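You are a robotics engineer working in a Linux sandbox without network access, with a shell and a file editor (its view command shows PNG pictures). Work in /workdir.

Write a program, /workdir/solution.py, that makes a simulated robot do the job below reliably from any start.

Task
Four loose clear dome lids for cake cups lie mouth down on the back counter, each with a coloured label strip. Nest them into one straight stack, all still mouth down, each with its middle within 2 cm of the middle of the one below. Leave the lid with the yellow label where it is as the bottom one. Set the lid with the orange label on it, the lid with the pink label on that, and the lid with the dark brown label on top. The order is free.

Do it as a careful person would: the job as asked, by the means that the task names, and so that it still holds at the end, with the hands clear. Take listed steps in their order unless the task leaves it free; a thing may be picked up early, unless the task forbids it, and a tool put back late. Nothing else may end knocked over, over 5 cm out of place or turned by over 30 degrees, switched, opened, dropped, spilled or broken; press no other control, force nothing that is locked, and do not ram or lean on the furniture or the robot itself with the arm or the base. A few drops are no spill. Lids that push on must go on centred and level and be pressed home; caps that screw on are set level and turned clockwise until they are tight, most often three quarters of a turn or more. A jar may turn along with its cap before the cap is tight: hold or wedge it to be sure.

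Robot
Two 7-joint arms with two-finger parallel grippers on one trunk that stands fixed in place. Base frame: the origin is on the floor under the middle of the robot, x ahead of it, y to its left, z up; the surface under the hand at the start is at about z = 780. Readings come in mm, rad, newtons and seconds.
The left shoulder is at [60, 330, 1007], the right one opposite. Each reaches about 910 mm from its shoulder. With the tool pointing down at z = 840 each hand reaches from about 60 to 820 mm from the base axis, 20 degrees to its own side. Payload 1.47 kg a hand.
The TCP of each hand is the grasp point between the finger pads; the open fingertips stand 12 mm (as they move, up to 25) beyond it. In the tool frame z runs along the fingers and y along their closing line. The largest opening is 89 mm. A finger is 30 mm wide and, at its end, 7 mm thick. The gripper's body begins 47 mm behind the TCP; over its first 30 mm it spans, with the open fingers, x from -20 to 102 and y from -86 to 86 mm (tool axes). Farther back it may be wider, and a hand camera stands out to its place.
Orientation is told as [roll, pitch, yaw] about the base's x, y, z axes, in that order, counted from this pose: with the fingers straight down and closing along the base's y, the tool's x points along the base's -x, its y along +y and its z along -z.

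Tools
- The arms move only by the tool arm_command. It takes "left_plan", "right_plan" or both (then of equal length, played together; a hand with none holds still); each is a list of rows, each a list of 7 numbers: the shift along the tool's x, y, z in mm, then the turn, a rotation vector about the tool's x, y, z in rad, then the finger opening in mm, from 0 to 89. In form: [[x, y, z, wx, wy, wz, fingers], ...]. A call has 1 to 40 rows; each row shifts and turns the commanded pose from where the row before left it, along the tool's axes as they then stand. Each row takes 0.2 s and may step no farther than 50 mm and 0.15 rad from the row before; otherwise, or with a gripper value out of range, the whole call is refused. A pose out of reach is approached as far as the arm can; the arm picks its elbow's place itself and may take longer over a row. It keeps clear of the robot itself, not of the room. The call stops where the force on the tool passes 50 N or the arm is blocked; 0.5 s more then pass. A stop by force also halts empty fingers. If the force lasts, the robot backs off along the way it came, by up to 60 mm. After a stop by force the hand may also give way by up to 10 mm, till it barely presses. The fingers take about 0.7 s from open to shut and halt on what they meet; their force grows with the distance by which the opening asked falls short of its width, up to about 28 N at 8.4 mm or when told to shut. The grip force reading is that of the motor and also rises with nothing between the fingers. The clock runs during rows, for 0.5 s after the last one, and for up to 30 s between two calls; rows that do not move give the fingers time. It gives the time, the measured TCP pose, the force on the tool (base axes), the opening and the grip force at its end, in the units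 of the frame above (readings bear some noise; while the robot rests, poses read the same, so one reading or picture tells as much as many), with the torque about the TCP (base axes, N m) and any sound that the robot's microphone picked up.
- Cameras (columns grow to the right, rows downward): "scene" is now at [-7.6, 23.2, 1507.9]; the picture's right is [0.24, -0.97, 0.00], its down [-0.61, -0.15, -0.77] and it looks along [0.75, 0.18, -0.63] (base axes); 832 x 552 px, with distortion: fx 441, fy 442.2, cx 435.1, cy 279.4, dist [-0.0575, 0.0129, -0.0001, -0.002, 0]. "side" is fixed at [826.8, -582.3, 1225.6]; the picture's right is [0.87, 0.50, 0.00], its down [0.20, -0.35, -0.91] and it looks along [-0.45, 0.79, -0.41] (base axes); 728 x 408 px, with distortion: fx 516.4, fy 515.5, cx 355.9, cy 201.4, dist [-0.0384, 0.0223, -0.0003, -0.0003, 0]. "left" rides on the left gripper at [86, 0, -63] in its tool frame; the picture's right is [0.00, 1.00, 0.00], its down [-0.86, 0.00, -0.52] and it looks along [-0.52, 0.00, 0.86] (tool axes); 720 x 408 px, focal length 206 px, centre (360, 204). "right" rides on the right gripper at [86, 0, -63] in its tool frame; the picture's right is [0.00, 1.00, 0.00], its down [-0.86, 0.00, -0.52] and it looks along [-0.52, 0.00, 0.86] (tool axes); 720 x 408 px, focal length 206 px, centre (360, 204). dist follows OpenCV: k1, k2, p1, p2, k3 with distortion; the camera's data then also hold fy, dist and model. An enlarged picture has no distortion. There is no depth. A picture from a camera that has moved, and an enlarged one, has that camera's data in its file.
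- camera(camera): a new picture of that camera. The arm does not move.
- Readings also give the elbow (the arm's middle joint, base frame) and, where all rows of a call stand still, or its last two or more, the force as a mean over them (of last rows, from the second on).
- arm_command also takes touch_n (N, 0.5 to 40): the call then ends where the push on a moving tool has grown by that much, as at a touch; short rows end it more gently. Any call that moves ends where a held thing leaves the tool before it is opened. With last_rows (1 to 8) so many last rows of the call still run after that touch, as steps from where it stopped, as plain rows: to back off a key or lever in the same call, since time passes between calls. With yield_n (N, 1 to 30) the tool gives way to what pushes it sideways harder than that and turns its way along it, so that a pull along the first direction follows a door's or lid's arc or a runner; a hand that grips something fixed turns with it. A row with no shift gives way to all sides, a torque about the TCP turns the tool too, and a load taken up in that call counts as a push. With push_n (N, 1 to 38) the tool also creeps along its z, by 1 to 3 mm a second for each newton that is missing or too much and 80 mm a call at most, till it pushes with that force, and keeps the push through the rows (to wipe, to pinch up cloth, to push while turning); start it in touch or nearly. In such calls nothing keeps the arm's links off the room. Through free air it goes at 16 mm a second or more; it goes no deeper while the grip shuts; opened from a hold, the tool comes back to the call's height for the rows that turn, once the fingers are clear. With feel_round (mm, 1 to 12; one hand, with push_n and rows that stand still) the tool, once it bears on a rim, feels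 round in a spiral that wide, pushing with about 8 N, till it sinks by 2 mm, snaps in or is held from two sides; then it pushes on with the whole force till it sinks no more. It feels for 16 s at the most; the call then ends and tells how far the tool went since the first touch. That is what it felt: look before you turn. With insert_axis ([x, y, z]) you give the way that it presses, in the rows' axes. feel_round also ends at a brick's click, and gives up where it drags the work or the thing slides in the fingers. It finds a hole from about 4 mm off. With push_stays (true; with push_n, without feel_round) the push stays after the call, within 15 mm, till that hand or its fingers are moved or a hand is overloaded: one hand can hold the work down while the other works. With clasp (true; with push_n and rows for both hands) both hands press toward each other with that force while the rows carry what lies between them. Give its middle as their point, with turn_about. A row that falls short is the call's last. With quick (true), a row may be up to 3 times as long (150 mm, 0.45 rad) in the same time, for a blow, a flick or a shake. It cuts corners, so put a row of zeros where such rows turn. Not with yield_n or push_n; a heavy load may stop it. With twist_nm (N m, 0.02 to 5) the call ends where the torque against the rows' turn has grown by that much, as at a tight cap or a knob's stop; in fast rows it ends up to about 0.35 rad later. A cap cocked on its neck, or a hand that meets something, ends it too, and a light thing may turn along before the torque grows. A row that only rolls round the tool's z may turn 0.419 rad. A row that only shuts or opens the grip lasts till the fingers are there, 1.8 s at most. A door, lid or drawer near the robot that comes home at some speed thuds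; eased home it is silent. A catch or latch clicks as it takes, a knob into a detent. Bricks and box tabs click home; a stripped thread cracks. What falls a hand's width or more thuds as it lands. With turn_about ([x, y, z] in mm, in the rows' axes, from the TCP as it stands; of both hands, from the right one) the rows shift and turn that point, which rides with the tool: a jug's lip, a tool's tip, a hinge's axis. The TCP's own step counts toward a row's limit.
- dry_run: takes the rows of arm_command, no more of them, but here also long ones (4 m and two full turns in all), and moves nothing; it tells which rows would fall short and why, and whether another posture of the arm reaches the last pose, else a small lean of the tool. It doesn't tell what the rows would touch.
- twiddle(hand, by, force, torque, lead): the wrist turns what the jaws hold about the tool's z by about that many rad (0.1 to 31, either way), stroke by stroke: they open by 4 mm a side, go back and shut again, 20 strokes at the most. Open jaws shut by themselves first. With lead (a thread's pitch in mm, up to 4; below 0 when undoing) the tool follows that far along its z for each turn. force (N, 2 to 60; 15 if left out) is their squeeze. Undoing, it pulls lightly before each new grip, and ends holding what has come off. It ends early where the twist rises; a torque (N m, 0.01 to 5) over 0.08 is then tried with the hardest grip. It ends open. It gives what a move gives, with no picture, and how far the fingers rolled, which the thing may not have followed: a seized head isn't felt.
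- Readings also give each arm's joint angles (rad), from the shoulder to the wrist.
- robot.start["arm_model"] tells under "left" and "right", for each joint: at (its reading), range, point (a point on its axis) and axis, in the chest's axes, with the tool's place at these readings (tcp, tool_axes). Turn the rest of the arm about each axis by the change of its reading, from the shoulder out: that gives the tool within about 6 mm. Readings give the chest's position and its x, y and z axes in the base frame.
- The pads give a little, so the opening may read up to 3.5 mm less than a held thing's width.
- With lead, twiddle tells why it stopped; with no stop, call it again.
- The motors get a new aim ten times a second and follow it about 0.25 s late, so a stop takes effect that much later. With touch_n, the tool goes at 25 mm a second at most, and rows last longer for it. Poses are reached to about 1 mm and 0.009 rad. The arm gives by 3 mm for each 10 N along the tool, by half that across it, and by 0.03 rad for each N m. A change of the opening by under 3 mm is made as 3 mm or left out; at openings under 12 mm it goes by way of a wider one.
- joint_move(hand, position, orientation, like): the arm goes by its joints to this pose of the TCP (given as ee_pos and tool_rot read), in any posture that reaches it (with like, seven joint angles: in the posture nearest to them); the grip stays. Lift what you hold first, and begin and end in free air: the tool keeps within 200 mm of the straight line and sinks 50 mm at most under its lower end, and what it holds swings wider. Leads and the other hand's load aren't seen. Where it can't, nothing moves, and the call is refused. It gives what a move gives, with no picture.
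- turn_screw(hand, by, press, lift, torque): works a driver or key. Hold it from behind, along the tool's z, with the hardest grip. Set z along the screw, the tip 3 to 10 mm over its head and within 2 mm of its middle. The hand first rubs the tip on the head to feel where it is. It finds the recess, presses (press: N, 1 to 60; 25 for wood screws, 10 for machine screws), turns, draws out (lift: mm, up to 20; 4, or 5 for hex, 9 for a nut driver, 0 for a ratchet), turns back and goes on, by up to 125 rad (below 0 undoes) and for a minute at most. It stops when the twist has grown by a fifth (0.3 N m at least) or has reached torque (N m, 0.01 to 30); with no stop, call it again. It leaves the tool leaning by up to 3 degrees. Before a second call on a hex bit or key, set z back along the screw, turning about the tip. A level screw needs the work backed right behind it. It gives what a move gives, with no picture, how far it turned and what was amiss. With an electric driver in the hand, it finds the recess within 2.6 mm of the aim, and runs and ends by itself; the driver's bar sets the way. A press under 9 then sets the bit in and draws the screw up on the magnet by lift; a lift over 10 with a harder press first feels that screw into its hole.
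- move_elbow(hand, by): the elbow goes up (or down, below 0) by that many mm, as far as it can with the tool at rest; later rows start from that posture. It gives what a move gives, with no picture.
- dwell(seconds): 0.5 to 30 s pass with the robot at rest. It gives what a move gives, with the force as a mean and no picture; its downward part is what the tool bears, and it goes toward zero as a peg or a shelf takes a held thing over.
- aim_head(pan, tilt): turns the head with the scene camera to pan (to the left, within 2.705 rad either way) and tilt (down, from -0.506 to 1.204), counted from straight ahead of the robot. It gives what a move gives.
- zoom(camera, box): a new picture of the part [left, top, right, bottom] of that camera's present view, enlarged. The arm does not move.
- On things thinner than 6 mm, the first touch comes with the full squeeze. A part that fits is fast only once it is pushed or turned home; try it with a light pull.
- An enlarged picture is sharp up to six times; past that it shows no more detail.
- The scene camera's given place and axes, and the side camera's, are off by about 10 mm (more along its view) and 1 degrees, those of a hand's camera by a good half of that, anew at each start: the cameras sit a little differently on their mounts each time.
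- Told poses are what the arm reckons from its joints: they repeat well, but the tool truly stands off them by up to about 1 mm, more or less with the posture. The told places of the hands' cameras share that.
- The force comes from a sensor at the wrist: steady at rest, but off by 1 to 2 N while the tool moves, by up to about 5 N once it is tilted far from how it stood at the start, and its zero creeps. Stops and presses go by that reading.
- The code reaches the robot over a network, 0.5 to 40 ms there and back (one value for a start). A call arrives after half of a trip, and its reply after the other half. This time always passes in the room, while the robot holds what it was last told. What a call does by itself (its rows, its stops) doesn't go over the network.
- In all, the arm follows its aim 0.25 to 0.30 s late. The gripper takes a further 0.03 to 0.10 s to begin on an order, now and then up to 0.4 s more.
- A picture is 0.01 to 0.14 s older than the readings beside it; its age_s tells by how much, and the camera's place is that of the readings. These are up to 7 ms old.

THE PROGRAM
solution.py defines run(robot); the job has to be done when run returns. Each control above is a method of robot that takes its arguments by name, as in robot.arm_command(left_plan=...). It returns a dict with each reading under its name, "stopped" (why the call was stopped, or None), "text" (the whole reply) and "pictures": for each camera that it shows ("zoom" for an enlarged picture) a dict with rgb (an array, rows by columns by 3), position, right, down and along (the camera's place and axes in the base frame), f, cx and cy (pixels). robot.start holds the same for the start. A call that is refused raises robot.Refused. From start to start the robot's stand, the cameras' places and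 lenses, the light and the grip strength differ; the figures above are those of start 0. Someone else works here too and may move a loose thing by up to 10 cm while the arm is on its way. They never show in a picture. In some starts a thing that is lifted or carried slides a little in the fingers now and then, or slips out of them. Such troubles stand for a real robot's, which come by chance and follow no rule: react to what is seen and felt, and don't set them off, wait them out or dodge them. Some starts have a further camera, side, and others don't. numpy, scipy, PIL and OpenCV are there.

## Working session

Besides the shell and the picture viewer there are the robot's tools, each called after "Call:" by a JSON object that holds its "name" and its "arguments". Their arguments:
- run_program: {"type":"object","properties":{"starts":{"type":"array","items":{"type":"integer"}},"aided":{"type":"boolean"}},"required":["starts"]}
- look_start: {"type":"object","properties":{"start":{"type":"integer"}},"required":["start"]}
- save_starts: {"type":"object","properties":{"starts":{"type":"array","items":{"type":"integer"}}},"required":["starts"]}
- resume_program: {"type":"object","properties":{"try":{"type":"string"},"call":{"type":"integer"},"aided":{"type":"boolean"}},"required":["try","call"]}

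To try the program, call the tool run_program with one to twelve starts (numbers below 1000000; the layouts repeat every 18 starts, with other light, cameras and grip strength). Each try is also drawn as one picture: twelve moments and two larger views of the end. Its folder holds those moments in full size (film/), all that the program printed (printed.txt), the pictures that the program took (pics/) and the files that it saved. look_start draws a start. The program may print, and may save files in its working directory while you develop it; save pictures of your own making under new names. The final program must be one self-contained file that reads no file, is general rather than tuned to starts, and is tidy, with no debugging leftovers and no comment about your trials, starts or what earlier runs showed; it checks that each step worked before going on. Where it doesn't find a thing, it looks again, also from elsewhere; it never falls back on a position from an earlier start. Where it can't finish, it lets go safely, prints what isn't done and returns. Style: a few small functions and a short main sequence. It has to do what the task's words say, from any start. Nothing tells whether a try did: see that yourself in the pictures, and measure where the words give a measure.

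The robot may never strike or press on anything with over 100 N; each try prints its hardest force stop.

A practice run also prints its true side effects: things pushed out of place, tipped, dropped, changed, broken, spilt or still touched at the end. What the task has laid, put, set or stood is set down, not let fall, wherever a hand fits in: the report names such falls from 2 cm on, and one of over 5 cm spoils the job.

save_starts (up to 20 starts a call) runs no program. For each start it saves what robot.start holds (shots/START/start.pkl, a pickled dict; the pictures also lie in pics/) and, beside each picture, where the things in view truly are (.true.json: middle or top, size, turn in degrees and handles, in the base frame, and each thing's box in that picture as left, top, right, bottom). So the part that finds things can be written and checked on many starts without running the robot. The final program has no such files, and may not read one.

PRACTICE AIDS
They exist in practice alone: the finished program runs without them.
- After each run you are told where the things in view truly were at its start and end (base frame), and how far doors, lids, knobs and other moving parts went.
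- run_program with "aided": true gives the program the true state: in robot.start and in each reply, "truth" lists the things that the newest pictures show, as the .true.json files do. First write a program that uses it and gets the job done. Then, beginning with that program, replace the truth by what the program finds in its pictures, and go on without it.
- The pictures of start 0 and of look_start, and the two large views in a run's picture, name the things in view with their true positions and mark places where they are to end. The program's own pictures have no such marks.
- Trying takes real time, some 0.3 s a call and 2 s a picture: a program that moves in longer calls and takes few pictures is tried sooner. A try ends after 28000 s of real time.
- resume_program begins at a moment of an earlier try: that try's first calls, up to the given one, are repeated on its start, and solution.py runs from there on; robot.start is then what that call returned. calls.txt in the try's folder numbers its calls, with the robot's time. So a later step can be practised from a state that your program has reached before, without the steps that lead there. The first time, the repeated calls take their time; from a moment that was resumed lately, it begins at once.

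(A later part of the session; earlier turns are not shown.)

```bash
cd /workdir; cat dev/main.py
```

```text
"""Nest four clear dome lids into one stack.

A lid is located by fitting the outline of its label strip to pictures. It is wider than the
jaws, so it is held by the low round boss on its top. Lengths are in mm, in the base frame.
"""
from contextlib import suppress
from itertools import product
from typing import NamedTuple

import cv2
import numpy as np
from scipy import ndimage, optimize
from scipy.spatial.transform import Rotation

ORDER = ("yellow", "orange", "pink", "brown")  # bottom to top
# Per label: hue range (degrees, 0 is red, 90 yellow), least strength, brightness range.
LABEL_TONES = {"yellow": ((72, 105), 0.17, (-2.0, 1.0)), "orange": ((25, 75), 0.40, (-0.7, 1.0)),
               "pink": ((-40, 7), 0.085, (-0.9, 1.0)), "brown": ((8, 32), 0.14, (-2.0, -0.25))}
# The label's course down the dome, as (distance from the lid's axis, height over its rim).
LABEL_COURSE = np.array([(21.0, 37.0), (28.5, 37.0), (35.8, 29.5), (42.9, 21.7), (47.0, 13.3),
                         (50.0, 2.2), (55.8, 0.3)])
LABEL_HALF_WIDTH = 7.1
LID_WIDTH, LID_HEIGHT = 111.0, 37.0
BOSS_RADIUS = 29.0
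HOLD = 55.0  # from a lid's rim up to the TCP when the fingertips are at the foot of the boss
NEST_STEP = 13.5  # a nested lid stands this much above the one below it
SQUEEZE = np.array([1.02, 0.88, 1.0])  # how a lid gives between the fingers
COUNTER = np.array([570.0, 0.0, 780.0])  # the middle of the top in front of the robot

OPEN, LOOSE, GRIP, FEEL, SHUT = 78.0, 54.0, 47.0, 40.0, 0.0  # finger openings
UP = np.array([0.0, 0.0, 1.0])
TOOL_DOWN = np.diag([-1.0, 1.0, -1.0])
FOLDED = [0.7, -0.7, -0.7, 2.4, -0.45, 1.35, -2.9]  # joint angles for waiting at the side
LEANING = [0.8, 0.45, -0.4, 1.8, 0.2, 1.0, -2.7]  # and for reaching far over the counter
LOOK_Z, HIGH_Z = 905.0, 950.0
CLOSE_BOX, WIDE_BOX = np.array([200, 80, 520, 261]), np.array([0, 0, 720, 408])  # of a hand camera


class Lid(NamedTuple):
    pos: np.ndarray  # the middle of its rim
    lean: np.ndarray  # the rotation from upright to its axis
    match: float  # how well its label fits the pictures, from 0 to 1

    @property
    def axis(self):
        return self.lean[:, 2]

    @property
    def tilt(self):
        return np.degrees(np.arccos(self.axis[2]))

    def lies_level_at(self, rim_z):
        return self.tilt < 5.5 and abs(self.pos[2] - rim_z) < NEST_STEP / 2


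class Setback(Exception):
    """A step did not work out."""


def apart(a, b):
    """The distance between two places, seen from above."""
    return np.hypot(a[0] - b[0], a[1] - b[1])


# ---------------------------------------------------------------- seeing

def camera_axes(picture):
    return np.array([picture["right"], picture["down"], picture["along"]])


def project(picture, points):
    local = (points - picture["position"]) @ camera_axes(picture).T
    return picture["f"] * local[..., :2] / local[..., 2:] + [picture["cx"] - 0.5, picture["cy"] - 0.5]


def sight_line(picture, pixel):
    """The way from the camera to a pixel, scaled to a depth of 1."""
    x, y = (np.asarray(pixel) + 0.5 - [picture["cx"], picture["cy"]]) / picture["f"]
    return np.array([x, y, 1.0]) @ camera_axes(picture)


def tones(picture):
    """Hue, colour strength and brightness, all relative to the pale counter."""
    rgb = cv2.GaussianBlur(picture["rgb"].astype(np.float32), (0, 0), 1.0) + 8
    grey = rgb.mean(axis=2)
    counter = np.median(rgb[grey >= np.median(grey)], axis=0)
    red, green, blue = np.moveaxis(np.log(rgb / counter), 2, 0)
    return np.degrees(np.arctan2(green - blue, red - green)), np.hypot(green - blue, red - green), red


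def solid(mask):
    """A mask without specks, and without the holes and gaps that letters leave."""
    specks_gone = ndimage.binary_opening(mask, np.ones((2, 2))).astype(np.uint8)
    closed = cv2.morphologyEx(specks_gone, cv2.MORPH_CLOSE, cv2.getStructuringElement(cv2.MORPH_ELLIPSE, (9, 9)))
    return ndimage.binary_opening(ndimage.binary_fill_holes(closed), np.ones((3, 3)))


def distance_to(mask):
    return cv2.distanceTransform((~mask).astype(np.uint8), cv2.DIST_L2, 5)


def label_blobs(picture, colour, near, radius):
    """The label-sized patches of a colour on bare ground, each with its rough place."""
    hue, strength, bright = tones(picture)
    (hue_from, hue_to), least, (darkest, lightest) = LABEL_TONES[colour]
    mask = (hue > hue_from) & (hue < hue_to) & (strength > least) & (bright > darkest) & (bright < lightest)
    bare = (strength < 0.15) & (bright > -0.8)
    index = ndimage.label(solid(mask))[0]
    for i in np.flatnonzero(np.bincount(index.ravel()) > 40)[1:]:
        blob = index == i
        line = sight_line(picture, np.argwhere(blob).mean(axis=0)[::-1])
        depth = (near[2] + 0.6 * LID_HEIGHT - picture["position"][2]) / line[2]
        middle = picture["position"] + depth * line
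        area = blob.sum() * (depth / picture["f"]) ** 2
        if depth > 0 and 200 < area < 2200 and apart(middle, near) < radius + 50:
            if bare[np.abs(distance_to(blob) - 5.5) < 2.5].mean() > 0.5:
                # Labels that show through from below are paler than the one on top.
                pure = blob & mask & (strength > 0.6 * np.percentile(strength[blob], 70))
                yield picture, solid(blob & mask & (distance_to(pure) <= 2)), middle


def label_points(along, across):
    """Points of the label in the lid's own axes."""
    radius, height = (np.interp(along, range(len(LABEL_COURSE)), v) for v in LABEL_COURSE.T)
    return np.stack([-radius, LABEL_HALF_WIDTH * np.asarray(across), height], axis=-1)


def rotation(x, y, z):
    return cv2.Rodrigues(np.array([x, y, z], float))[0]


def fit_label(views, rim_z, shape):
    """The lid whose label best matches one blob per picture. One picture presumes it level at rim_z."""
    last = len(LABEL_COURSE) - 1
    outline = label_points(np.r_[np.tile(np.linspace(0.2, last - 0.2, 20), 2), [0] * 7, [last] * 7],
                           np.r_[[-1] * 20, [1] * 20, np.tile(np.linspace(-0.7, 0.7, 7), 2)])
    facets = np.array([label_points([i, i, i + 1, i + 1], [-1, 1, 1, -1]) for i in range(last)])
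    edges = [np.where(blob, 0.5 - distance_to(~blob), distance_to(blob) - 0.5) for _, blob, _ in views]
    presumption = [0.1, 100.0, 100.0] if len(views) == 1 else [0.005, 0.3, 0.3]

    def pixels(picture, points, pose):
        turn = rotation(pose[3], pose[4], 0) @ rotation(0, 0, pose[5])
        return project(picture, points @ turn.T * shape + pose[:3])

    def misfit(pose):
        gaps = [ndimage.map_coordinates(edge, pixels(view[0], outline, pose).T[::-1], order=1, mode="nearest")
                for view, edge in zip(views, edges)]
        return np.concatenate(gaps + [(pose[2:5] - [rim_z, 0, 0]) * presumption] * 9)

    def overlap(picture, blob, pose):
        drawn = np.zeros(blob.shape, np.uint8)
        for corners in pixels(picture, facets, pose):
            cv2.fillConvexPoly(drawn, np.round(corners * 16).astype(np.int32), 1, shift=4)
        return np.sum(blob & (drawn > 0)) / np.sum(blob | (drawn > 0))

    x, y, _ = np.mean([middle for _, _, middle in views], axis=0)
    lids = []
    for yaw in np.arange(8) * np.pi / 4:
        guess = [x + 38 * np.cos(yaw), y + 38 * np.sin(yaw), rim_z, 0, 0, yaw]
        pose = optimize.least_squares(misfit, guess, loss="soft_l1", x_scale=[1] * 3 + [0.03] * 3, max_nfev=30).x
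        match = np.mean([overlap(picture, blob, pose) for picture, blob, _ in views])
        lids.append(Lid(pose[:3], rotation(pose[3], pose[4], 0), match))
    return max(lids, key=lambda lid: lid.match - 0.3 * presumption[0] ** 2 * abs(lid.pos[2] - rim_z))


def find_lid(pictures, colour, near, radius, least_match=0.6, shape=1.0):
    """The lid with this label within radius of near, or None."""
    blobs = [list(label_blobs(picture, colour, near, radius)) for picture in pictures]
    lids = [fit_label(views, near[2], shape) for views in product(*blobs)]
    lids = [lid for lid in lids if lid.match > least_match and apart(lid.pos, near) < radius]
    return max(lids, key=lambda lid: lid.match, default=None)


def fingertip_pixels(picture):
    """The middles of the dark fingertips that stand up from the picture's lower edge."""
    _, strength, bright = tones(picture)
    dark = ndimage.binary_opening((bright < -0.75) & (strength < 0.2), np.ones((9, 9)))
    index = ndimage.label(dark)[0]
    tips = []
    for i in set(index[-1]) - {0}:
        rows, columns = np.nonzero(index == i)
        tips.append((columns[rows < rows.min() + 10].mean(), rows.min() - 0.5))
    return sorted(tips)


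# ---------------------------------------------------------------- moving

def finger_length(opening):
    """How far the fingertips stand beyond the TCP; they swing forward as they close."""
    return np.sqrt(55.0 ** 2 - (opening / 2 - 9.0) ** 2) - 29.5


class Hand:
    """One arm with its gripper and camera."""

    def __init__(self, robot, name):
        self.robot, self.name = robot, name
        self.side = 1 if name == "left" else -1
        self.shoulder = (60, 330 * self.side)
        self.reply = robot.start
        self.opening = OPEN
        self.camera_error = np.zeros(3)  # in the tool's axes

    def read(self, what):
        return np.array(self.reply[f"{self.name}_{what}"], float)

    @property
    def pos(self):
        return self.read("ee_pos")

    @property
    def axes(self):
        return Rotation.from_euler("xyz", self.read("tool_rot")).as_matrix() @ TOOL_DOWN

    def at(self, z):
        return np.r_[self.pos[:2], z]

    def play(self, rows, **options):
        """Run these rows and tell whether they were stopped."""
        for first in range(0, len(rows), 40):
            self.reply = self.robot.arm_command(**{f"{self.name}_plan": rows[first:first + 40]}, **options)
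            if self.reply["stopped"]:
                return True
        return False

    def rows(self, places, step, axes):
        """Rows that lead straight from place to place and turn the tool to axes on the first leg."""
        rows, frame = [], self.axes
        for shift in np.diff([self.pos, *places], axis=0):
            turn = Rotation.from_matrix(frame.T @ axes).as_rotvec()
            count = int(max(np.linalg.norm(shift) / step, np.linalg.norm(turn) / 0.12)) + 1
            for _ in range(count):
                rows.append(np.r_[shift @ frame / count, turn / count, self.opening].tolist())
                frame = frame @ rotation(*turn / count)
        return rows

    def move(self, *places, step=40.0, axes=TOOL_DOWN, slack=5.0):
        if self.play(self.rows(places, step, axes)) or np.linalg.norm(self.pos - places[-1]) > slack:
            raise Setback(f"the {self.name} hand's move ended early: {self.reply['stopped'] or 'out of reach'}")

    def probe(self, place):
        """Go slowly toward a place and tell whether something was touched on the way."""
        return self.play(self.rows([place], 1.5, TOOL_DOWN), touch_n=2.0)

    def holds(self):
        return self.opening == GRIP and self.read("opening") > GRIP + 1

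    def set_fingers(self, opening):
        self.opening = opening
        for _ in range(2):
            if not self.play([[0, 0, 0, 0, 0, 0, opening]]):
                return

    def rise(self, z):
        if self.pos[2] < z - 5:
            self.move(self.at(z), step=20.0, axes=self.axes, slack=20.0)

    def swing(self, place, posture):
        """Go to a place in the air, in a chosen posture of the arm."""
        if np.linalg.norm(self.pos - place) < 5:
            return
        self.rise(HIGH_Z)
        try:
            self.reply = self.robot.joint_move(hand=self.name, position=place, orientation=[0, 0, 0], like=posture)
        except self.robot.Refused:
            self.move(place)

    def park(self):
        self.swing([380, 400 * self.side, 1000], FOLDED)

    def enter(self):
        self.swing([530, 100 * self.side, HIGH_Z], LEANING)

    def picture(self, box):
        picture = self.robot.zoom(camera=self.name, box=[int(v) for v in box])["pictures"]["zoom"]
        picture["position"] = picture["position"] + self.axes @ self.camera_error
        return picture

    def calibrate(self):
        """Find where the hand camera truly sits from where it sees the fingertips."""
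        for x, y in ((480, 130), (450, 230), (500, 30), (420, 130)):
            self.move([x, y * self.side, LOOK_Z])
            picture = self.picture([250, 160, 470, 285])
            tips = fingertip_pixels(picture)
            if len(tips) == 2 and abs(tips[0][1] - tips[1][1]) < 18:
                opening = self.read("opening")
                lines = np.array([sight_line(picture, tip) for tip in tips])
                depth = (opening + 8.0) / np.linalg.norm(lines[1] - lines[0])
                seen = picture["position"] + depth * lines.mean(axis=0)
                error = [15.0, 0.0, finger_length(opening) - 1.0] - (seen - self.pos) @ self.axes
                if np.linalg.norm(error) < 30:
                    self.camera_error += error
                    return
        raise Setback(f"the {self.name} camera does not show the fingertips clearly")


# ---------------------------------------------------------------- finding lids

def overviews(robot, hands):
    """Pictures of the counter: from the head, then from each hand in several places."""
    for hand in hands:
        hand.park()
    robot.aim_head(pan=0.0, tilt=0.88)
    head = robot.start["pictures"]["scene"]
    size = np.array(head["rgb"].shape[1::-1])
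    half = size * min(0.58 * head["f"] / size[0], 0.5)
    box = np.r_[size / 2 - half, size / 2 + half].astype(int).tolist()
    yield robot.zoom(camera="scene", box=box)["pictures"]["zoom"]
    for hand in hands:
        hand.enter()
        for x, y in ((480, 100), (640, 100), (520, 300)):
            hand.move([x, y * hand.side, HIGH_Z], slack=60.0)
            yield hand.picture(WIDE_BOX)
        hand.park()


def search(robot, hands, colour, rim_z):
    """Roughly where a lid is."""
    for picture in overviews(robot, hands):
        lid = find_lid([picture], colour, np.r_[COUNTER[:2], rim_z], 450)
        if lid:
            return np.r_[lid.pos[:2], rim_z]
    raise Setback(f"the {colour} lid is nowhere to be seen")


def bring_in(hands, *places):
    """Bring the hand that best reaches these places over the counter, and park the other."""
    hand, other = sorted(hands, key=lambda h: max(apart(h.shoulder, place) for place in places))
    other.park()
    hand.enter()
    if not hand.camera_error.any():
        hand.calibrate()
    return hand


def examine(hand, colour, place):
    """Measure a lid from two sides, following it if it is not quite at this place."""
    hand.rise(LOOK_Z)
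    box = CLOSE_BOX
    for _ in range(5):
        pictures = []
        for side in (-35, 35):
            hand.move([place[0], place[1] + side * hand.side, LOOK_Z], slack=60.0)
            pictures.append(hand.picture(box))
        lid = find_lid(pictures, colour, place, 200, least_match=0.75)
        if lid and box is CLOSE_BOX and apart(lid.pos, place) < 30:
            return lid
        if not lid and box is WIDE_BOX:
            break
        place, box = (lid.pos, CLOSE_BOX) if lid else (place, WIDE_BOX)
    raise Setback(f"the {colour} lid is not where it was")


def feel_counter(hand, lid):
    """Touch the top of a lone lid to learn the counter's height, and correct the camera's by it."""
    touch = lid.pos + (LID_HEIGHT + finger_length(FEEL)) * UP
    hand.move(touch + 25 * UP)
    hand.opening = FEEL
    hand.move(touch + 8 * UP, step=5.0)
    touched = hand.probe(touch - 8 * UP)
    error = hand.pos[2] - touch[2]
    hand.move(hand.pos + 5 * UP)
    hand.set_fingers(OPEN)
    if not touched:
        raise Setback("no lid is felt under the fingers")
    hand.camera_error += error * UP @ hand.axes
    return lid.pos[2] + error


# ---------------------------------------------------------------- handling lids

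def grip(hand, lid, opening):
    """Come down a lid's axis and close the fingers on its boss."""
    axes, place = lid.lean @ TOOL_DOWN, lid.pos + HOLD * lid.axis
    hand.move(place + 70 * lid.axis, place + 15 * lid.axis, axes=axes)
    hand.move(place, step=5.0, axes=axes)
    hand.set_fingers(opening)


def set_down(hand, spot, top):
    """Carry what the hand still holds over the stack's top lid to a free spot, and open the hand."""
    high = max(hand.pos[2], top[2] + LID_HEIGHT + HOLD + 10)
    for _ in range(3):
        with suppress(Setback):
            if hand.holds():
                hand.move(hand.at(high), np.r_[spot[:2], high], step=30.0)
                hand.move(spot + (HOLD + 10) * UP, step=15.0)
                hand.probe(spot + (HOLD - 3) * UP)
            break
    hand.set_fingers(OPEN)


def set_on(hand, level, top):
    """Carry the held lid to the stack, check both from beside it, and lower the lid onto its seat."""
    clear = (LID_HEIGHT + 8) * UP
    side = np.sign(hand.pos[1] - top[1])
    beside = top + [0, side * (LID_WIDTH + 10), HOLD] + clear
    hand.move(hand.at(beside[2]), beside, step=30.0)
    picture = hand.picture(CLOSE_BOX - side * np.array([100, 0, 100, 0]))
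    held = find_lid([picture], ORDER[level], hand.pos - HOLD * UP, 12, shape=SQUEEZE)
    if not held or abs(hand.pos[2] - held.pos[2] - HOLD) > 8:
        raise Setback(f"the {ORDER[level]} lid is not firmly in the fingers")
    if not find_lid([picture], ORDER[level - 1], top, 18):
        raise Setback("the stack is not where it was")
    over = top + np.r_[(hand.pos - held.pos)[:2], HOLD]
    seat = over + NEST_STEP * UP
    hand.move(over + clear, over + clear, seat + 22 * UP, step=35.0)
    if hand.probe(seat + 15 * UP):
        raise Setback(f"the {ORDER[level]} lid does not go down freely")
    hand.set_fingers(LOOSE)  # squeezed hard, a lid is too narrow to go over the one below
    hand.probe(seat + 8 * UP)
    hand.set_fingers(OPEN)


def lift_off(hand, lid):
    """Take a leaning lid, lightly until it is clear of what it leans on."""
    grip(hand, lid, LOOSE)
    hand.move(hand.pos + 18 * lid.axis, step=6.0, axes=hand.axes)
    hand.set_fingers(GRIP)


def straighten(hand, lid, seat_z):
    """Stroke down the raised edge of a slightly cocked lid's boss, without pressing on the stack."""
    sin = np.hypot(*lid.axis[:2])
    uphill = np.r_[-lid.axis[:2] / sin, 0]
    raised = 2.3 + BOSS_RADIUS * sin
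    edge = lid.pos + LID_HEIGHT * lid.axis + (BOSS_RADIUS - 7) * uphill
    edge[2] = seat_z + LID_HEIGHT + raised + finger_length(SHUT)
    down = 3 * uphill - UP
    hand.set_fingers(SHUT)
    hand.move(edge - 2.5 * down + 10 * UP, step=20.0)
    hand.probe(edge - 2.5 * down)
    hand.probe(edge + (raised - 0.5) * down)
    hand.rise(LOOK_Z)
    hand.set_fingers(OPEN)


# ---------------------------------------------------------------- the job

def find_top(robot, hands, hand, level, top):
    """The stack's top lid; if it is not about its last place, it is searched for."""
    with suppress(Setback):
        return examine(hand, ORDER[level - 1], top)
    top = search(robot, hands, ORDER[level - 1], top[2])
    hand.enter()
    return examine(hand, ORDER[level - 1], top)


def nest(robot, hands, level, base, spots):
    """Work on a lid until it is seen nested, and tell which level is next.

    base, the middle of the bottom lid's rim, and spots, where each lid lay, are kept up to date.
    """
    colour, below = ORDER[level], (level - 1) * NEST_STEP * UP
    place = search(robot, hands, colour, base[2])
    hand = bring_in(hands, place, base)
    for _ in range(6):
        lid = examine(hand, colour, place)
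        spot = spots.setdefault(colour, lid.pos)
        if lid.lies_level_at(base[2] + level * NEST_STEP):
            base[:2] = lid.pos[:2]
            return level + 1
        try:
            if lid.lies_level_at(base[2]):
                spot[2] = base[2] = feel_counter(hand, lid)
                top = find_top(robot, hands, hand, level, base + below)
                if level > 1 and not top.lies_level_at((base + below)[2]):
                    return level - 1
                base[:2] = top.pos[:2]
                lid = examine(hand, colour, lid.pos)
                grip(hand, Lid(np.r_[lid.pos[:2], base[2]], np.eye(3), lid.match), GRIP)
                set_on(hand, level, base + below)
                place = base + below + NEST_STEP * UP
            elif lid.tilt < 15 and apart(lid.pos, base) < 20:
                straighten(hand, lid, base[2] + level * NEST_STEP)
                place = lid.pos
            else:
                lift_off(hand, lid)
                place = spot if hand.holds() else lid.pos
        finally:
            set_down(hand, spot, base + below)
    raise Setback(f"the {colour} lid does not settle on the stack")


def run(robot):
    hands = [Hand(robot, "left"), Hand(robot, "right")]
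    level, base, spots = 1, None, {}
    for _ in range(15):
        try:
            if base is None:
                base = search(robot, hands, ORDER[0], COUNTER[2])
            level = nest(robot, hands, level, base, spots)
        except Setback as setback:
            print(f"Setback: {setback}")
        if level == len(ORDER):
            break
    for hand in hands:
        with suppress(Setback):
            hand.park()
    print("Done: the lids are nested." if level == len(ORDER) else f"Not nested: {', '.join(ORDER[level:])}.")
```

```bash
cd /workdir; cat dev/log.py; ls runs/023_start11 runs/023_start11/pics; cat runs/023_start11/log.txt | head -150
```

```text
# ---- development logging
_run, _find = run, find_lid
_NAMES = dict(yellow='confetti', orange='carrot', pink='straw', brown='smores')
_T = {}
_FAULTS = 0
class _Proxy:
    def __init__(s, robot): s._r = robot; s.start = robot.start; s.Refused = robot.Refused; s.n = 0; s.note(robot.start)
    def note(s, r):
        ch = []
        for o in r.get('truth', []):
            for c, n in _NAMES.items():
                if n in o['name']:
                    v = (o['centre'][0], o['centre'][1], o['centre'][2] - 18, o['yaw'] + 90, o['tilt'])
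                    if c not in _T or max(abs(np.array(v) - _T[c])) > 1.5: ch.append(f'{c}:{tuple(int(k) for k in v)}'); _T[c] = v
                    _T[c + '_now'] = v
        return ' '.join(ch)
    def __getattr__(s, name):
        f = getattr(s._r, name)
        def call(**kw):
            r = f(**kw); s.n += 1
            ch = s.note(r)
            h = 'left' if 'left_plan' in kw else 'right' if 'right_plan' in kw else kw.get('hand')
            if h and name != 'dry_run':
                st = (r['stopped'] or '').replace('the force on the tool changed by as much as was asked', 'TOUCH').replace("; the commanded pose now lies on the row's line, as far along as the tool got", '')
                print(f"{s.n} t{r['time']} {name[:5]} {h[0]} {r[h+'_ee_pos']} op{r[h+'_opening']} gf{r[h+'_grip_force']} Fz{r[h+'_ft_force'][2]} {st[:90]} {ch}")
            else: print(s.n, name, kw.get('camera', ''), ch)
            return r
        return call
def find_lid(pictures, colour, near, radius, **k):
    lid = _find(pictures, colour, near, radius, **k)
    t = _T.get(colour + '_now')
    kind = 'two' if len(pictures) == 2 else 'search' if radius > 400 else 'held' if 'shape' in k else 'side'
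    if lid is None: print('   FIND', kind, colour, None, t)
    else: print('   FIND', kind, colour, lid.pos.round(1), 'tilt', round(lid.tilt, 1), 'm', round(lid.match, 2), '' if t is None else f'ERR {(lid.pos + 18.5 * (lid.axis - UP) - t[:3]).round(1)} true tilt {t[4]}')
    _SAVE.append(dict(pics=[dict(p) for p in pictures], colour=colour, args=[np.array(near), radius], kw=k, kind=kind, truth=t, got=None if lid is None else tuple(lid)))
    return lid
_SAVE = []
def _announce(name):
    f = globals()[name]
    def g(*a, **k):
        print('>', name); return f(*a, **k)
    globals()[name] = g
_set_on, _done = set_on, {}
def set_on(hand, level, top):
    if _done.get(level, 0) >= _FAULTS: return _set_on(hand, level, top)
    _done[level] = _done.get(level, 0) + 1
    z = top[2] + LID_HEIGHT + 8 + HOLD; side = np.sign(hand.pos[1] - top[1])
    d = _RNG[0].choice([6, 10, 16, 25, 40, 60, 80, 100]); a = side * np.pi / 2 + _RNG[0].uniform(-1, 1) * (np.pi if d < 20 else 0.4)
    hand.move(hand.at(z), top + [d * np.cos(a), d * np.sin(a), z - top[2]], step=30); hand.set_fingers(OPEN)
    raise Setback(f'FAULT d{d} dir{np.degrees(a):.0f} -> rel{(np.array(_T[ORDER[level] + "_now"][:3]) - _T["yellow_now"][:3]).astype(int)} tilt{_T[ORDER[level] + "_now"][4]}')
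_RNG = []
for _n in ('straighten', 'lift_off', 'set_on'): _announce(_n)
_cal = Hand.calibrate
def _calibrate(self):
    _cal(self); print('   CAL', self.name, self.camera_error.round(1))
Hand.calibrate = _calibrate
def run(robot):
    import pickle
    import contextlib
    _RNG.append(np.random.default_rng(int(abs(robot.start['pictures']['scene']['position'][0]) * 1000)))
    try:
        with open('log.txt', 'w') as f, contextlib.redirect_stdout(f):
            try: _run(_Proxy(robot))
            except Exception:
                import traceback; traceback.print_exc(file=f); raise
    finally: pickle.dump(_SAVE, open('finds.pkl', 'wb'))
    print(' / '.join(l.strip().replace("hand's move ended early: stopped in", '')[:90] for l in open('log.txt') if not l[0].isdigit() and not l.startswith('   ')))
runs/023_start11:
calls.txt
film
film.png
finds.pkl
log.txt
pics
printed.txt
solution.py

runs/023_start11/pics:
000_left.json
000_left.png
000_right.json
000_right.png
000_scene.json
000_scene.png
000_side.json
000_side.png
004_zoom.json
004_zoom.png
007_zoom.json
007_zoom.png
010_zoom.json
010_zoom.png
013_zoom.json
013_zoom.png
015_zoom.json
015_zoom.png
025_zoom.json
025_zoom.png
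027_zoom.json
027_zoom.png
029_zoom.json
029_zoom.png
031_zoom.json
031_zoom.png
038_zoom.json
038_zoom.png
048_zoom.json
048_zoom.png
052_zoom.json
052_zoom.png
054_zoom.json
054_zoom.png
063_zoom.json
063_zoom.png
066_zoom.json
066_zoom.png
068_zoom.json
068_zoom.png
070_zoom.json
070_zoom.png
076_zoom.json
076_zoom.png
087_zoom.json
087_zoom.png
090_zoom.json
090_zoom.png
100_zoom.json
100_zoom.png
103_zoom.json
103_zoom.png
107_zoom.json
107_zoom.png
111_zoom.json
111_zoom.png
113_zoom.json
113_zoom.png
116_zoom.json
116_zoom.png
118_zoom.json
118_zoom.png
123_zoom.json
123_zoom.png
126_zoom.json
126_zoom.png
128_zoom.json
128_zoom.png
131_zoom.json
131_zoom.png
133_zoom.json
133_zoom.png
137_zoom.json
137_zoom.png
141_zoom.json
141_zoom.png
143_zoom.json
143_zoom.png
145_zoom.json
145_zoom.png
148_zoom.json
148_zoom.png
152_zoom.json
152_zoom.png
156_zoom.json
156_zoom.png
158_zoom.json
158_zoom.png
160_zoom.json
160_zoom.png
162_zoom.json
162_zoom.png
167_zoom.json
167_zoom.png
170_zoom.json
170_zoom.png
172_zoom.json
172_zoom.png
175_zoom.json
175_zoom.png
177_zoom.json
177_zoom.png
181_zoom.json
181_zoom.png
185_zoom.json
185_zoom.png
187_zoom.json
187_zoom.png
189_zoom.json
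189_zoom.png
191_zoom.json
191_zoom.png
195_zoom.json
195_zoom.png
199_zoom.json
199_zoom.png
201_zoom.json
201_zoom.png
203_zoom.json
203_zoom.png
205_zoom.json
205_zoom.png
210_zoom.json
210_zoom.png
213_zoom.json
213_zoom.png
215_zoom.json
215_zoom.png
217_zoom.json
217_zoom.png
219_zoom.json
219_zoom.png
224_zoom.json
224_zoom.png
227_zoom.json
227_zoom.png
229_zoom.json
229_zoom.png
231_zoom.json
231_zoom.png
234_zoom.json
234_zoom.png
238_zoom.json
238_zoom.png
241_zoom.json
241_zoom.png
243_zoom.json
243_zoom.png
246_zoom.json
246_zoom.png
248_zoom.json
248_zoom.png
252_zoom.json
252_zoom.png
255_zoom.json
255_zoom.png
257_zoom.json
257_zoom.png
260_zoom.json
260_zoom.png
262_zoom.json
262_zoom.png
266_zoom.json
266_zoom.png
269_zoom.json
269_zoom.png
271_zoom.json
271_zoom.png
274_zoom.json
274_zoom.png
276_zoom.json
276_zoom.png
280_zoom.json
280_zoom.png
283_zoom.json
283_zoom.png
285_zoom.json
285_zoom.png
287_zoom.json
287_zoom.png
290_zoom.json
290_zoom.png
1 t1.7 joint l [379.7, 400.9, 999.9] op88.8 gf0.1 Fz0.2  
2 t3.5 joint r [379.6, -400.4, 999.7] op88.8 gf0.1 Fz0.1  
3 aim_head  
4 zoom scene 
   FIND search yellow [517.2  52.1 777.1] tilt 0.0 m 0.85 ERR [-1.8 14.1 -2.9] true tilt 0
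5 aim_head  
6 zoom scene 
   FIND search orange [507.8 247.9 778.6] tilt 0.0 m 0.9 ERR [-1.2  9.9 -1.4] true tilt 0
7 t9.0 joint l [529.6, 100.8, 950.3] op88.8 gf0.1 Fz0.3  
8 t10.8 arm_c l [481.5, 129.1, 905.1] op78.0 gf0.1 Fz0.1  
9 zoom left 
   CAL left [0.4 0.2 2.6]
10 t12.1 arm_c l [506.7, 212.7, 905.0] op78.0 gf0.1 Fz0.0  
11 zoom left 
12 t13.1 arm_c l [507.5, 282.6, 904.6] op78.0 gf0.1 Fz0.0  
13 zoom left 
   FIND two orange [511.  236.5 778.9] tilt 1.0 m 0.98 ERR [ 2.1 -1.2 -1.1] true tilt 0
14 t15.3 arm_c l [510.9, 238.1, 865.1] op78.0 gf0.1 Fz0.1  
15 t16.7 arm_c l [510.8, 236.0, 848.7] op40.0 gf0.1 Fz0.3  
16 t18.6 arm_c l [510.3, 236.6, 841.0] op40.0 gf0.1 Fz0.4 stopped in row 7 (left hand): TOUCH 
17 t19.6 arm_c l [510.8, 236.6, 846.5] op40.0 gf0.1 Fz0.2  
18 t20.8 arm_c l [510.9, 236.5, 846.6] op78.0 gf0.0 Fz0.1  
19 t21.9 arm_c l [510.3, 236.8, 904.6] op78.0 gf0.2 Fz-0.1  
20 t23.7 arm_c l [517.8, 17.0, 905.1] op78.0 gf0.0 Fz0.5  
21 zoom left 
22 t25.5 arm_c l [517.9, 86.1, 904.8] op78.0 gf0.1 Fz0.2  
23 zoom left 
   FIND two yellow [520.9  36.1 780.2] tilt 1.3 m 0.96 ERR [ 1.9 -1.4  0.2] true tilt 0
24 t27.3 arm_c l [509.9, 202.3, 904.7] op78.0 gf0.1 Fz0.2  
25 zoom left 
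26 t28.3 arm_c l [511.3, 270.7, 904.7] op78.0 gf0.1 Fz0.3  
27 zoom left 
   FIND two orange [510.9 236.7 778.9] tilt 0.9 m 0.97 ERR [ 2.1 -1.  -1.1] true tilt 0
28 t29.8 arm_c l [511.5, 237.4, 849.9] op78.0 gf0.0 Fz0.8  
29 t31.2 arm_c l [510.3, 236.9, 834.0] op78.0 gf0.2 Fz0.2  
30 t33.0 arm_c l [511.0, 236.6, 836.5] op49.7 gf9.5 Fz4.5  
> set_on
31 t35.4 arm_c l [520.0, 158.2, 877.7] op49.7 gf8.9 Fz0.3  orange:(518, 159, 821, 3, 1)
32 zoom left 
   FIND held orange [519.1 159.2 821.3] tilt 0.2 m 0.95 ERR [1.2 0.2 0.3] true tilt 1
   FIND side yellow [521.4  38.  780.8] tilt 0.1 m 0.96 ERR [2.4 0.1 0.8] true tilt 0
33 t38.5 arm_c l [522.1, 35.1, 869.8] op49.7 gf8.7 Fz0.2  orange:(521, 36, 813, 3, 0)
34 t40.4 arm_c l [521.3, 34.3, 863.7] op49.7 gf9.1 Fz0.3 stopped in row 5 (left hand): TOUCH orange:(520, 35, 807, 3, 1)
35 t42.6 arm_c l [510.7, 235.6, 883.1] op46.8 gf0.0 Fz0.4 stopped in row 8 (left hand): the held thing left the tool; the commanded pose is now the  orange:(511, 196, 780, 13, 0)
36 t43.7 arm_c l [510.8, 235.8, 883.1] op77.6 gf0.1 Fz0.0  
Setback: the orange lid does not go down freely
37 t45.1 arm_c l [511.1, 236.2, 949.4] op77.6 gf0.1 Fz0.3  
38 t46.9 joint l [379.8, 399.7, 999.8] op77.6 gf0.1 Fz0.4  
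39 aim_head  
40 zoom scene 
   FIND search orange [510.2 206.5 778.1] tilt 0.0 m 0.89 ERR [-0.8 10.5 -1.9] true tilt 0
41 t50.9 joint l [530.2, 101.2, 950.6] op77.6 gf0.2 Fz0.0  
42 t52.8 arm_c l [510.1, 170.0, 904.6] op77.6 gf0.0 Fz0.2  
43 zoom left 
44 t53.9 arm_c l [510.2, 241.4, 903.6] op77.6 gf0.0 Fz-0.1  
45 zoom left 
   FIND two orange [513.6 194.  779. ] tilt 0.9 m 0.96 ERR [ 2.7 -1.7 -1. ] true tilt 0
46 t55.4 arm_c l [514.3, 194.1, 866.8] op77.6 gf0.1 Fz0.4  
47 t56.7 arm_c l [513.2, 193.9, 848.0] op39.6 gf0.1 Fz0.4  
48 t58.7 arm_c l [513.5, 193.7, 841.3] op39.6 gf0.2 Fz1.4 stopped in row 7 (left hand): TOUCH 
49 t59.4 arm_c l [513.2, 194.0, 846.8] op39.6 gf0.1 Fz0.0  
50 t60.6 arm_c l [513.4, 194.2, 845.9] op77.6 gf0.0 Fz0.1  
51 t61.8 arm_c l [512.7, 194.1, 905.4] op77.6 gf0.0 Fz0.0  
52 t63.4 arm_c l [520.7, 1.1, 903.9] op77.6 gf0.1 Fz0.3  
53 zoom left 
54 t64.5 arm_c l [521.0, 71.4, 905.5] op77.6 gf0.1 Fz0.3  
55 zoom left 
   FIND two yellow [521.   37.  780.3] tilt 0.5 m 0.97 ERR [ 1.1 -0.9  0.3] true tilt 0
56 t66.1 arm_c l [513.8, 158.5, 904.4] op77.6 gf0.1 Fz0.0  
57 zoom left 
58 t67.2 arm_c l [513.3, 228.6, 905.9] op77.6 gf0.1 Fz0.4  
59 zoom left 
   FIND two orange [513.1 194.  780.1] tilt 1.0 m 0.97 ERR [ 2.2 -1.7  0.1] true tilt 0
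60 t68.9 arm_c l [513.6, 194.1, 849.4] op77.6 gf0.0 Fz0.2  
61 t70.1 arm_c l [513.2, 195.3, 834.7] op77.6 gf0.1 Fz0.2  
62 t71.9 arm_c l [512.8, 194.6, 836.8] op48.8 gf7.9 Fz4.4  
> set_on
63 t73.2 arm_c l [520.8, 157.9, 878.0] op48.8 gf7.4 Fz0.6  orange:(519, 159, 822, 14, 0)
64 zoom left 
   FIND held orange [520.3 158.2 822.9] tilt 0.1 m 0.96 ERR [1.3 0.1 0.9] true tilt 0
   FIND side yellow [521.8  37.2 782. ] tilt 0.1 m 0.96 ERR [ 1.7 -0.8  2. ] true tilt 0
65 t75.6 arm_c l [522.0, 37.1, 870.0] op48.8 gf7.9 Fz-0.1  orange:(520, 38, 814, 14, 0)
66 t77.2 arm_c l [520.9, 36.4, 863.2] op48.8 gf7.2 Fz0.0  orange:(519, 37, 807, 14, 0)
67 t78.1 arm_c l [520.7, 36.3, 864.1] op53.6 gf0.2 Fz0.2  orange:(517, 37, 799, 12, 4)
68 t79.9 arm_c l [521.0, 36.8, 856.0] op53.6 gf0.0 Fz0.2  orange:(514, 38, 796, 7, 7)
69 t81.1 arm_c l [521.0, 36.9, 856.0] op77.6 gf0.1 Fz0.2  
70 t81.9 arm_c l [521.0, 36.9, 856.0] op77.6 gf0.1 Fz0.3  
71 t83.0 arm_c l [521.7, 37.0, 904.4] op77.6 gf0.1 Fz0.1  
72 t84.6 arm_c l [520.8, 2.1, 905.3] op77.6 gf0.1 Fz0.2  
73 zoom left 
74 t86.4 arm_c l [521.1, 71.0, 905.3] op77.6 gf0.0 Fz0.1  
75 zoom left 
   FIND two orange [517.7  37.2 796.7] tilt 6.9 m 0.97 ERR [ 1.5 -1.2  0.6] true tilt 7
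> straighten
76 t88.3 arm_c l [521.1, 71.1, 905.2] op0.0 gf21.4 Fz0.1  
77 t89.4 arm_c l [527.2, 38.8, 873.6] op0.0 gf21.4 Fz0.2  
78 t91.4 arm_c l [528.4, 39.2, 862.3] op0.0 gf21.4 Fz-0.1  
79 t95.2 arm_c l [550.5, 41.7, 857.2] op0.0 gf21.0 Fz0.1  orange:(519, 37, 794, 4, 1)
80 t96.4 arm_c l [550.5, 41.7, 904.3] op0.0 gf21.4 Fz-0.1  
81 t97.8 arm_c l [550.8, 41.9, 904.7] op77.6 gf0.1 Fz0.2  
82 t98.5 arm_c l [550.8, 41.9, 904.7] op77.6 gf0.2 Fz0.2  
83 t99.5 arm_c l [517.5, 2.8, 905.0] op77.6 gf0.0 Fz-0.1  
84 zoom left 
85 t100.5 arm_c l [517.2, 71.3, 904.8] op77.6 gf0.1 Fz0.2  
86 zoom left 
   FIND two orange [520.3  36.3 794. ] tilt 0.4 m 0.96 ERR [ 1.4 -0.8 -0. ] true tilt 1
87 t102.2 arm_c l [517.9, 71.6, 950.3] op77.6 gf0.0 Fz0.1  
88 t104.0 joint l [379.7, 399.7, 1000.0] op77.6 gf0.1 Fz0.2  
89 aim_head  
90 zoom scene 
   FIND search pink [ 525.8 -141.   777.1] tilt 0.0 m 0.83 ERR [-4.2 19.9 -2.9] true tilt 0
91 t107.9 joint r [530.0, -100.7, 949.6] op88.8 gf0.1 Fz0.0  
92 t109.9 arm_c r [480.2, -129.0, 905.4] op78.0 gf0.0 Fz0.1  
93 zoom right 
94 t111.2 arm_c r [449.9, -230.0, 905.2] op78.0 gf0.0 Fz0.2  
95 zoom right 
96 t113.9 arm_c r [499.5, -31.4, 904.0] op78.0 gf0.0 Fz-0.2  
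97 zoom right 
98 t115.5 arm_c r [420.3, -129.9, 905.2] op78.0 gf0.0 Fz-0.1  
99 zoom right 
Setback: the right camera does not show the fingertips clearly
100 t116.8 arm_c r [420.7, -129.8, 950.1] op78.0 gf0.1 Fz0.1  
101 t119.0 joint r [380.9, -399.3, 1000.3] op78.0 gf0.1 Fz0.0  
102 aim_head  
103 zoom scene 
   FIND search pink [ 525.7 -141.2  777.3] tilt 0.0 m 0.83 ERR [-4.3 19.8 -2.7] true tilt 0
104 t122.9 joint r [529.9, -100.8, 950.3] op78.0 gf0.1 Fz0.4  
105 t124.9 arm_c r [479.8, -129.4, 905.1] op78.0 gf0.1 Fz0.0  
106 zoom right 
107 t126.2 arm_c r [449.8, -229.7, 904.6] op78.0 gf0.0 Fz-0.1  
108 zoom right 
109 t128.9 arm_c r [500.1, -30.8, 904.2] op78.0 gf0.0 Fz0.1  
110 zoom right 
111 t131.2 arm_c r [419.9, -128.9, 904.1] op78.0 gf0.0 Fz0.2  
112 zoom right 
Setback: the right camera does not show the fingertips clearly
113 t132.4 arm_c r [419.9, -129.4, 950.3] op78.0 gf0.1 Fz0.0  
114 t134.0 joint r [379.8, -400.4, 999.7] op78.0 gf0.1 Fz0.2  
115 aim_head  
116 zoom scene 
   FIND search pink [ 525.8 -140.9  777.1] tilt 0.0 m 0.83 ERR [-4.2 20.1 -2.9] true tilt 0
117 t138.0 joint r [530.4, -100.6, 950.3] op78.0 gf0.2 Fz0.0  
118 t139.1 arm_c r [479.4, -130.3, 905.0] op78.0 gf0.0 Fz0.1  
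119 zoom right 
120 t141.2 arm_c r [449.6, -228.4, 905.1] op78.0 gf0.0 Fz0.2  
121 zoom right 
122 t143.9 arm_c r [501.7, -31.1, 905.1] op78.0 gf0.1 Fz0.3  
123 zoom right 
124 t146.1 arm_c r [419.7, -128.8, 904.9] op78.0 gf0.0 Fz0.4  
125 zoom right 
```

```bash
cd /workdir; cat runs/023_start11/printed.txt | cut -c1-600; sed -n 90,104p runs/023_start11/calls.txt | cut -c1-200; python3 -c "
from PIL import Image
import glob
fs=['runs/023_start11/pics/%s_zoom.png'%n for n in ('010','107','111','113')]
ims=[Image.open(f) for f in fs]
print([i.size for i in ims])
w,h=ims[0].size
o=Image.new('RGB',(2*w,2*h))
for k,i in enumerate(ims): o.paste(i.resize((w,h)),((k%2)*w,(k//2)*h))
o.save('/tmp/c.png')
"
```

```text
> set_on / Setback: the orange lid does not go down freely / > set_on / > straighten / Setback: the right camera does not show the fingertips clearly / Setback: the right camera does not show the fingertips clearly / Setback: the right camera does not show the fingertips clearly / Setback: the right camera does not show the fingertips clearly / Setback: the right camera does not show the fingertips clearly / Setback: the right camera does not show the fingertips clearly / Setback: the right camera does not show the fingertips clearly / Setback: the right camera does not show the fingertips cle
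90 105.1 s zoom
91 107.9 s joint_move
92 109.9 s arm_command
93 109.9 s zoom
94 111.2 s arm_command
95 111.2 s zoom
96 113.9 s arm_command
97 113.9 s zoom
98 115.5 s arm_command
99 115.5 s zoom
100 116.8 s arm_command
101 119.0 s joint_move
102 120.1 s aim_head
103 120.1 s zoom
104 122.9 s joint_move
[(720, 408), (832, 550), (720, 408), (720, 408)]
```

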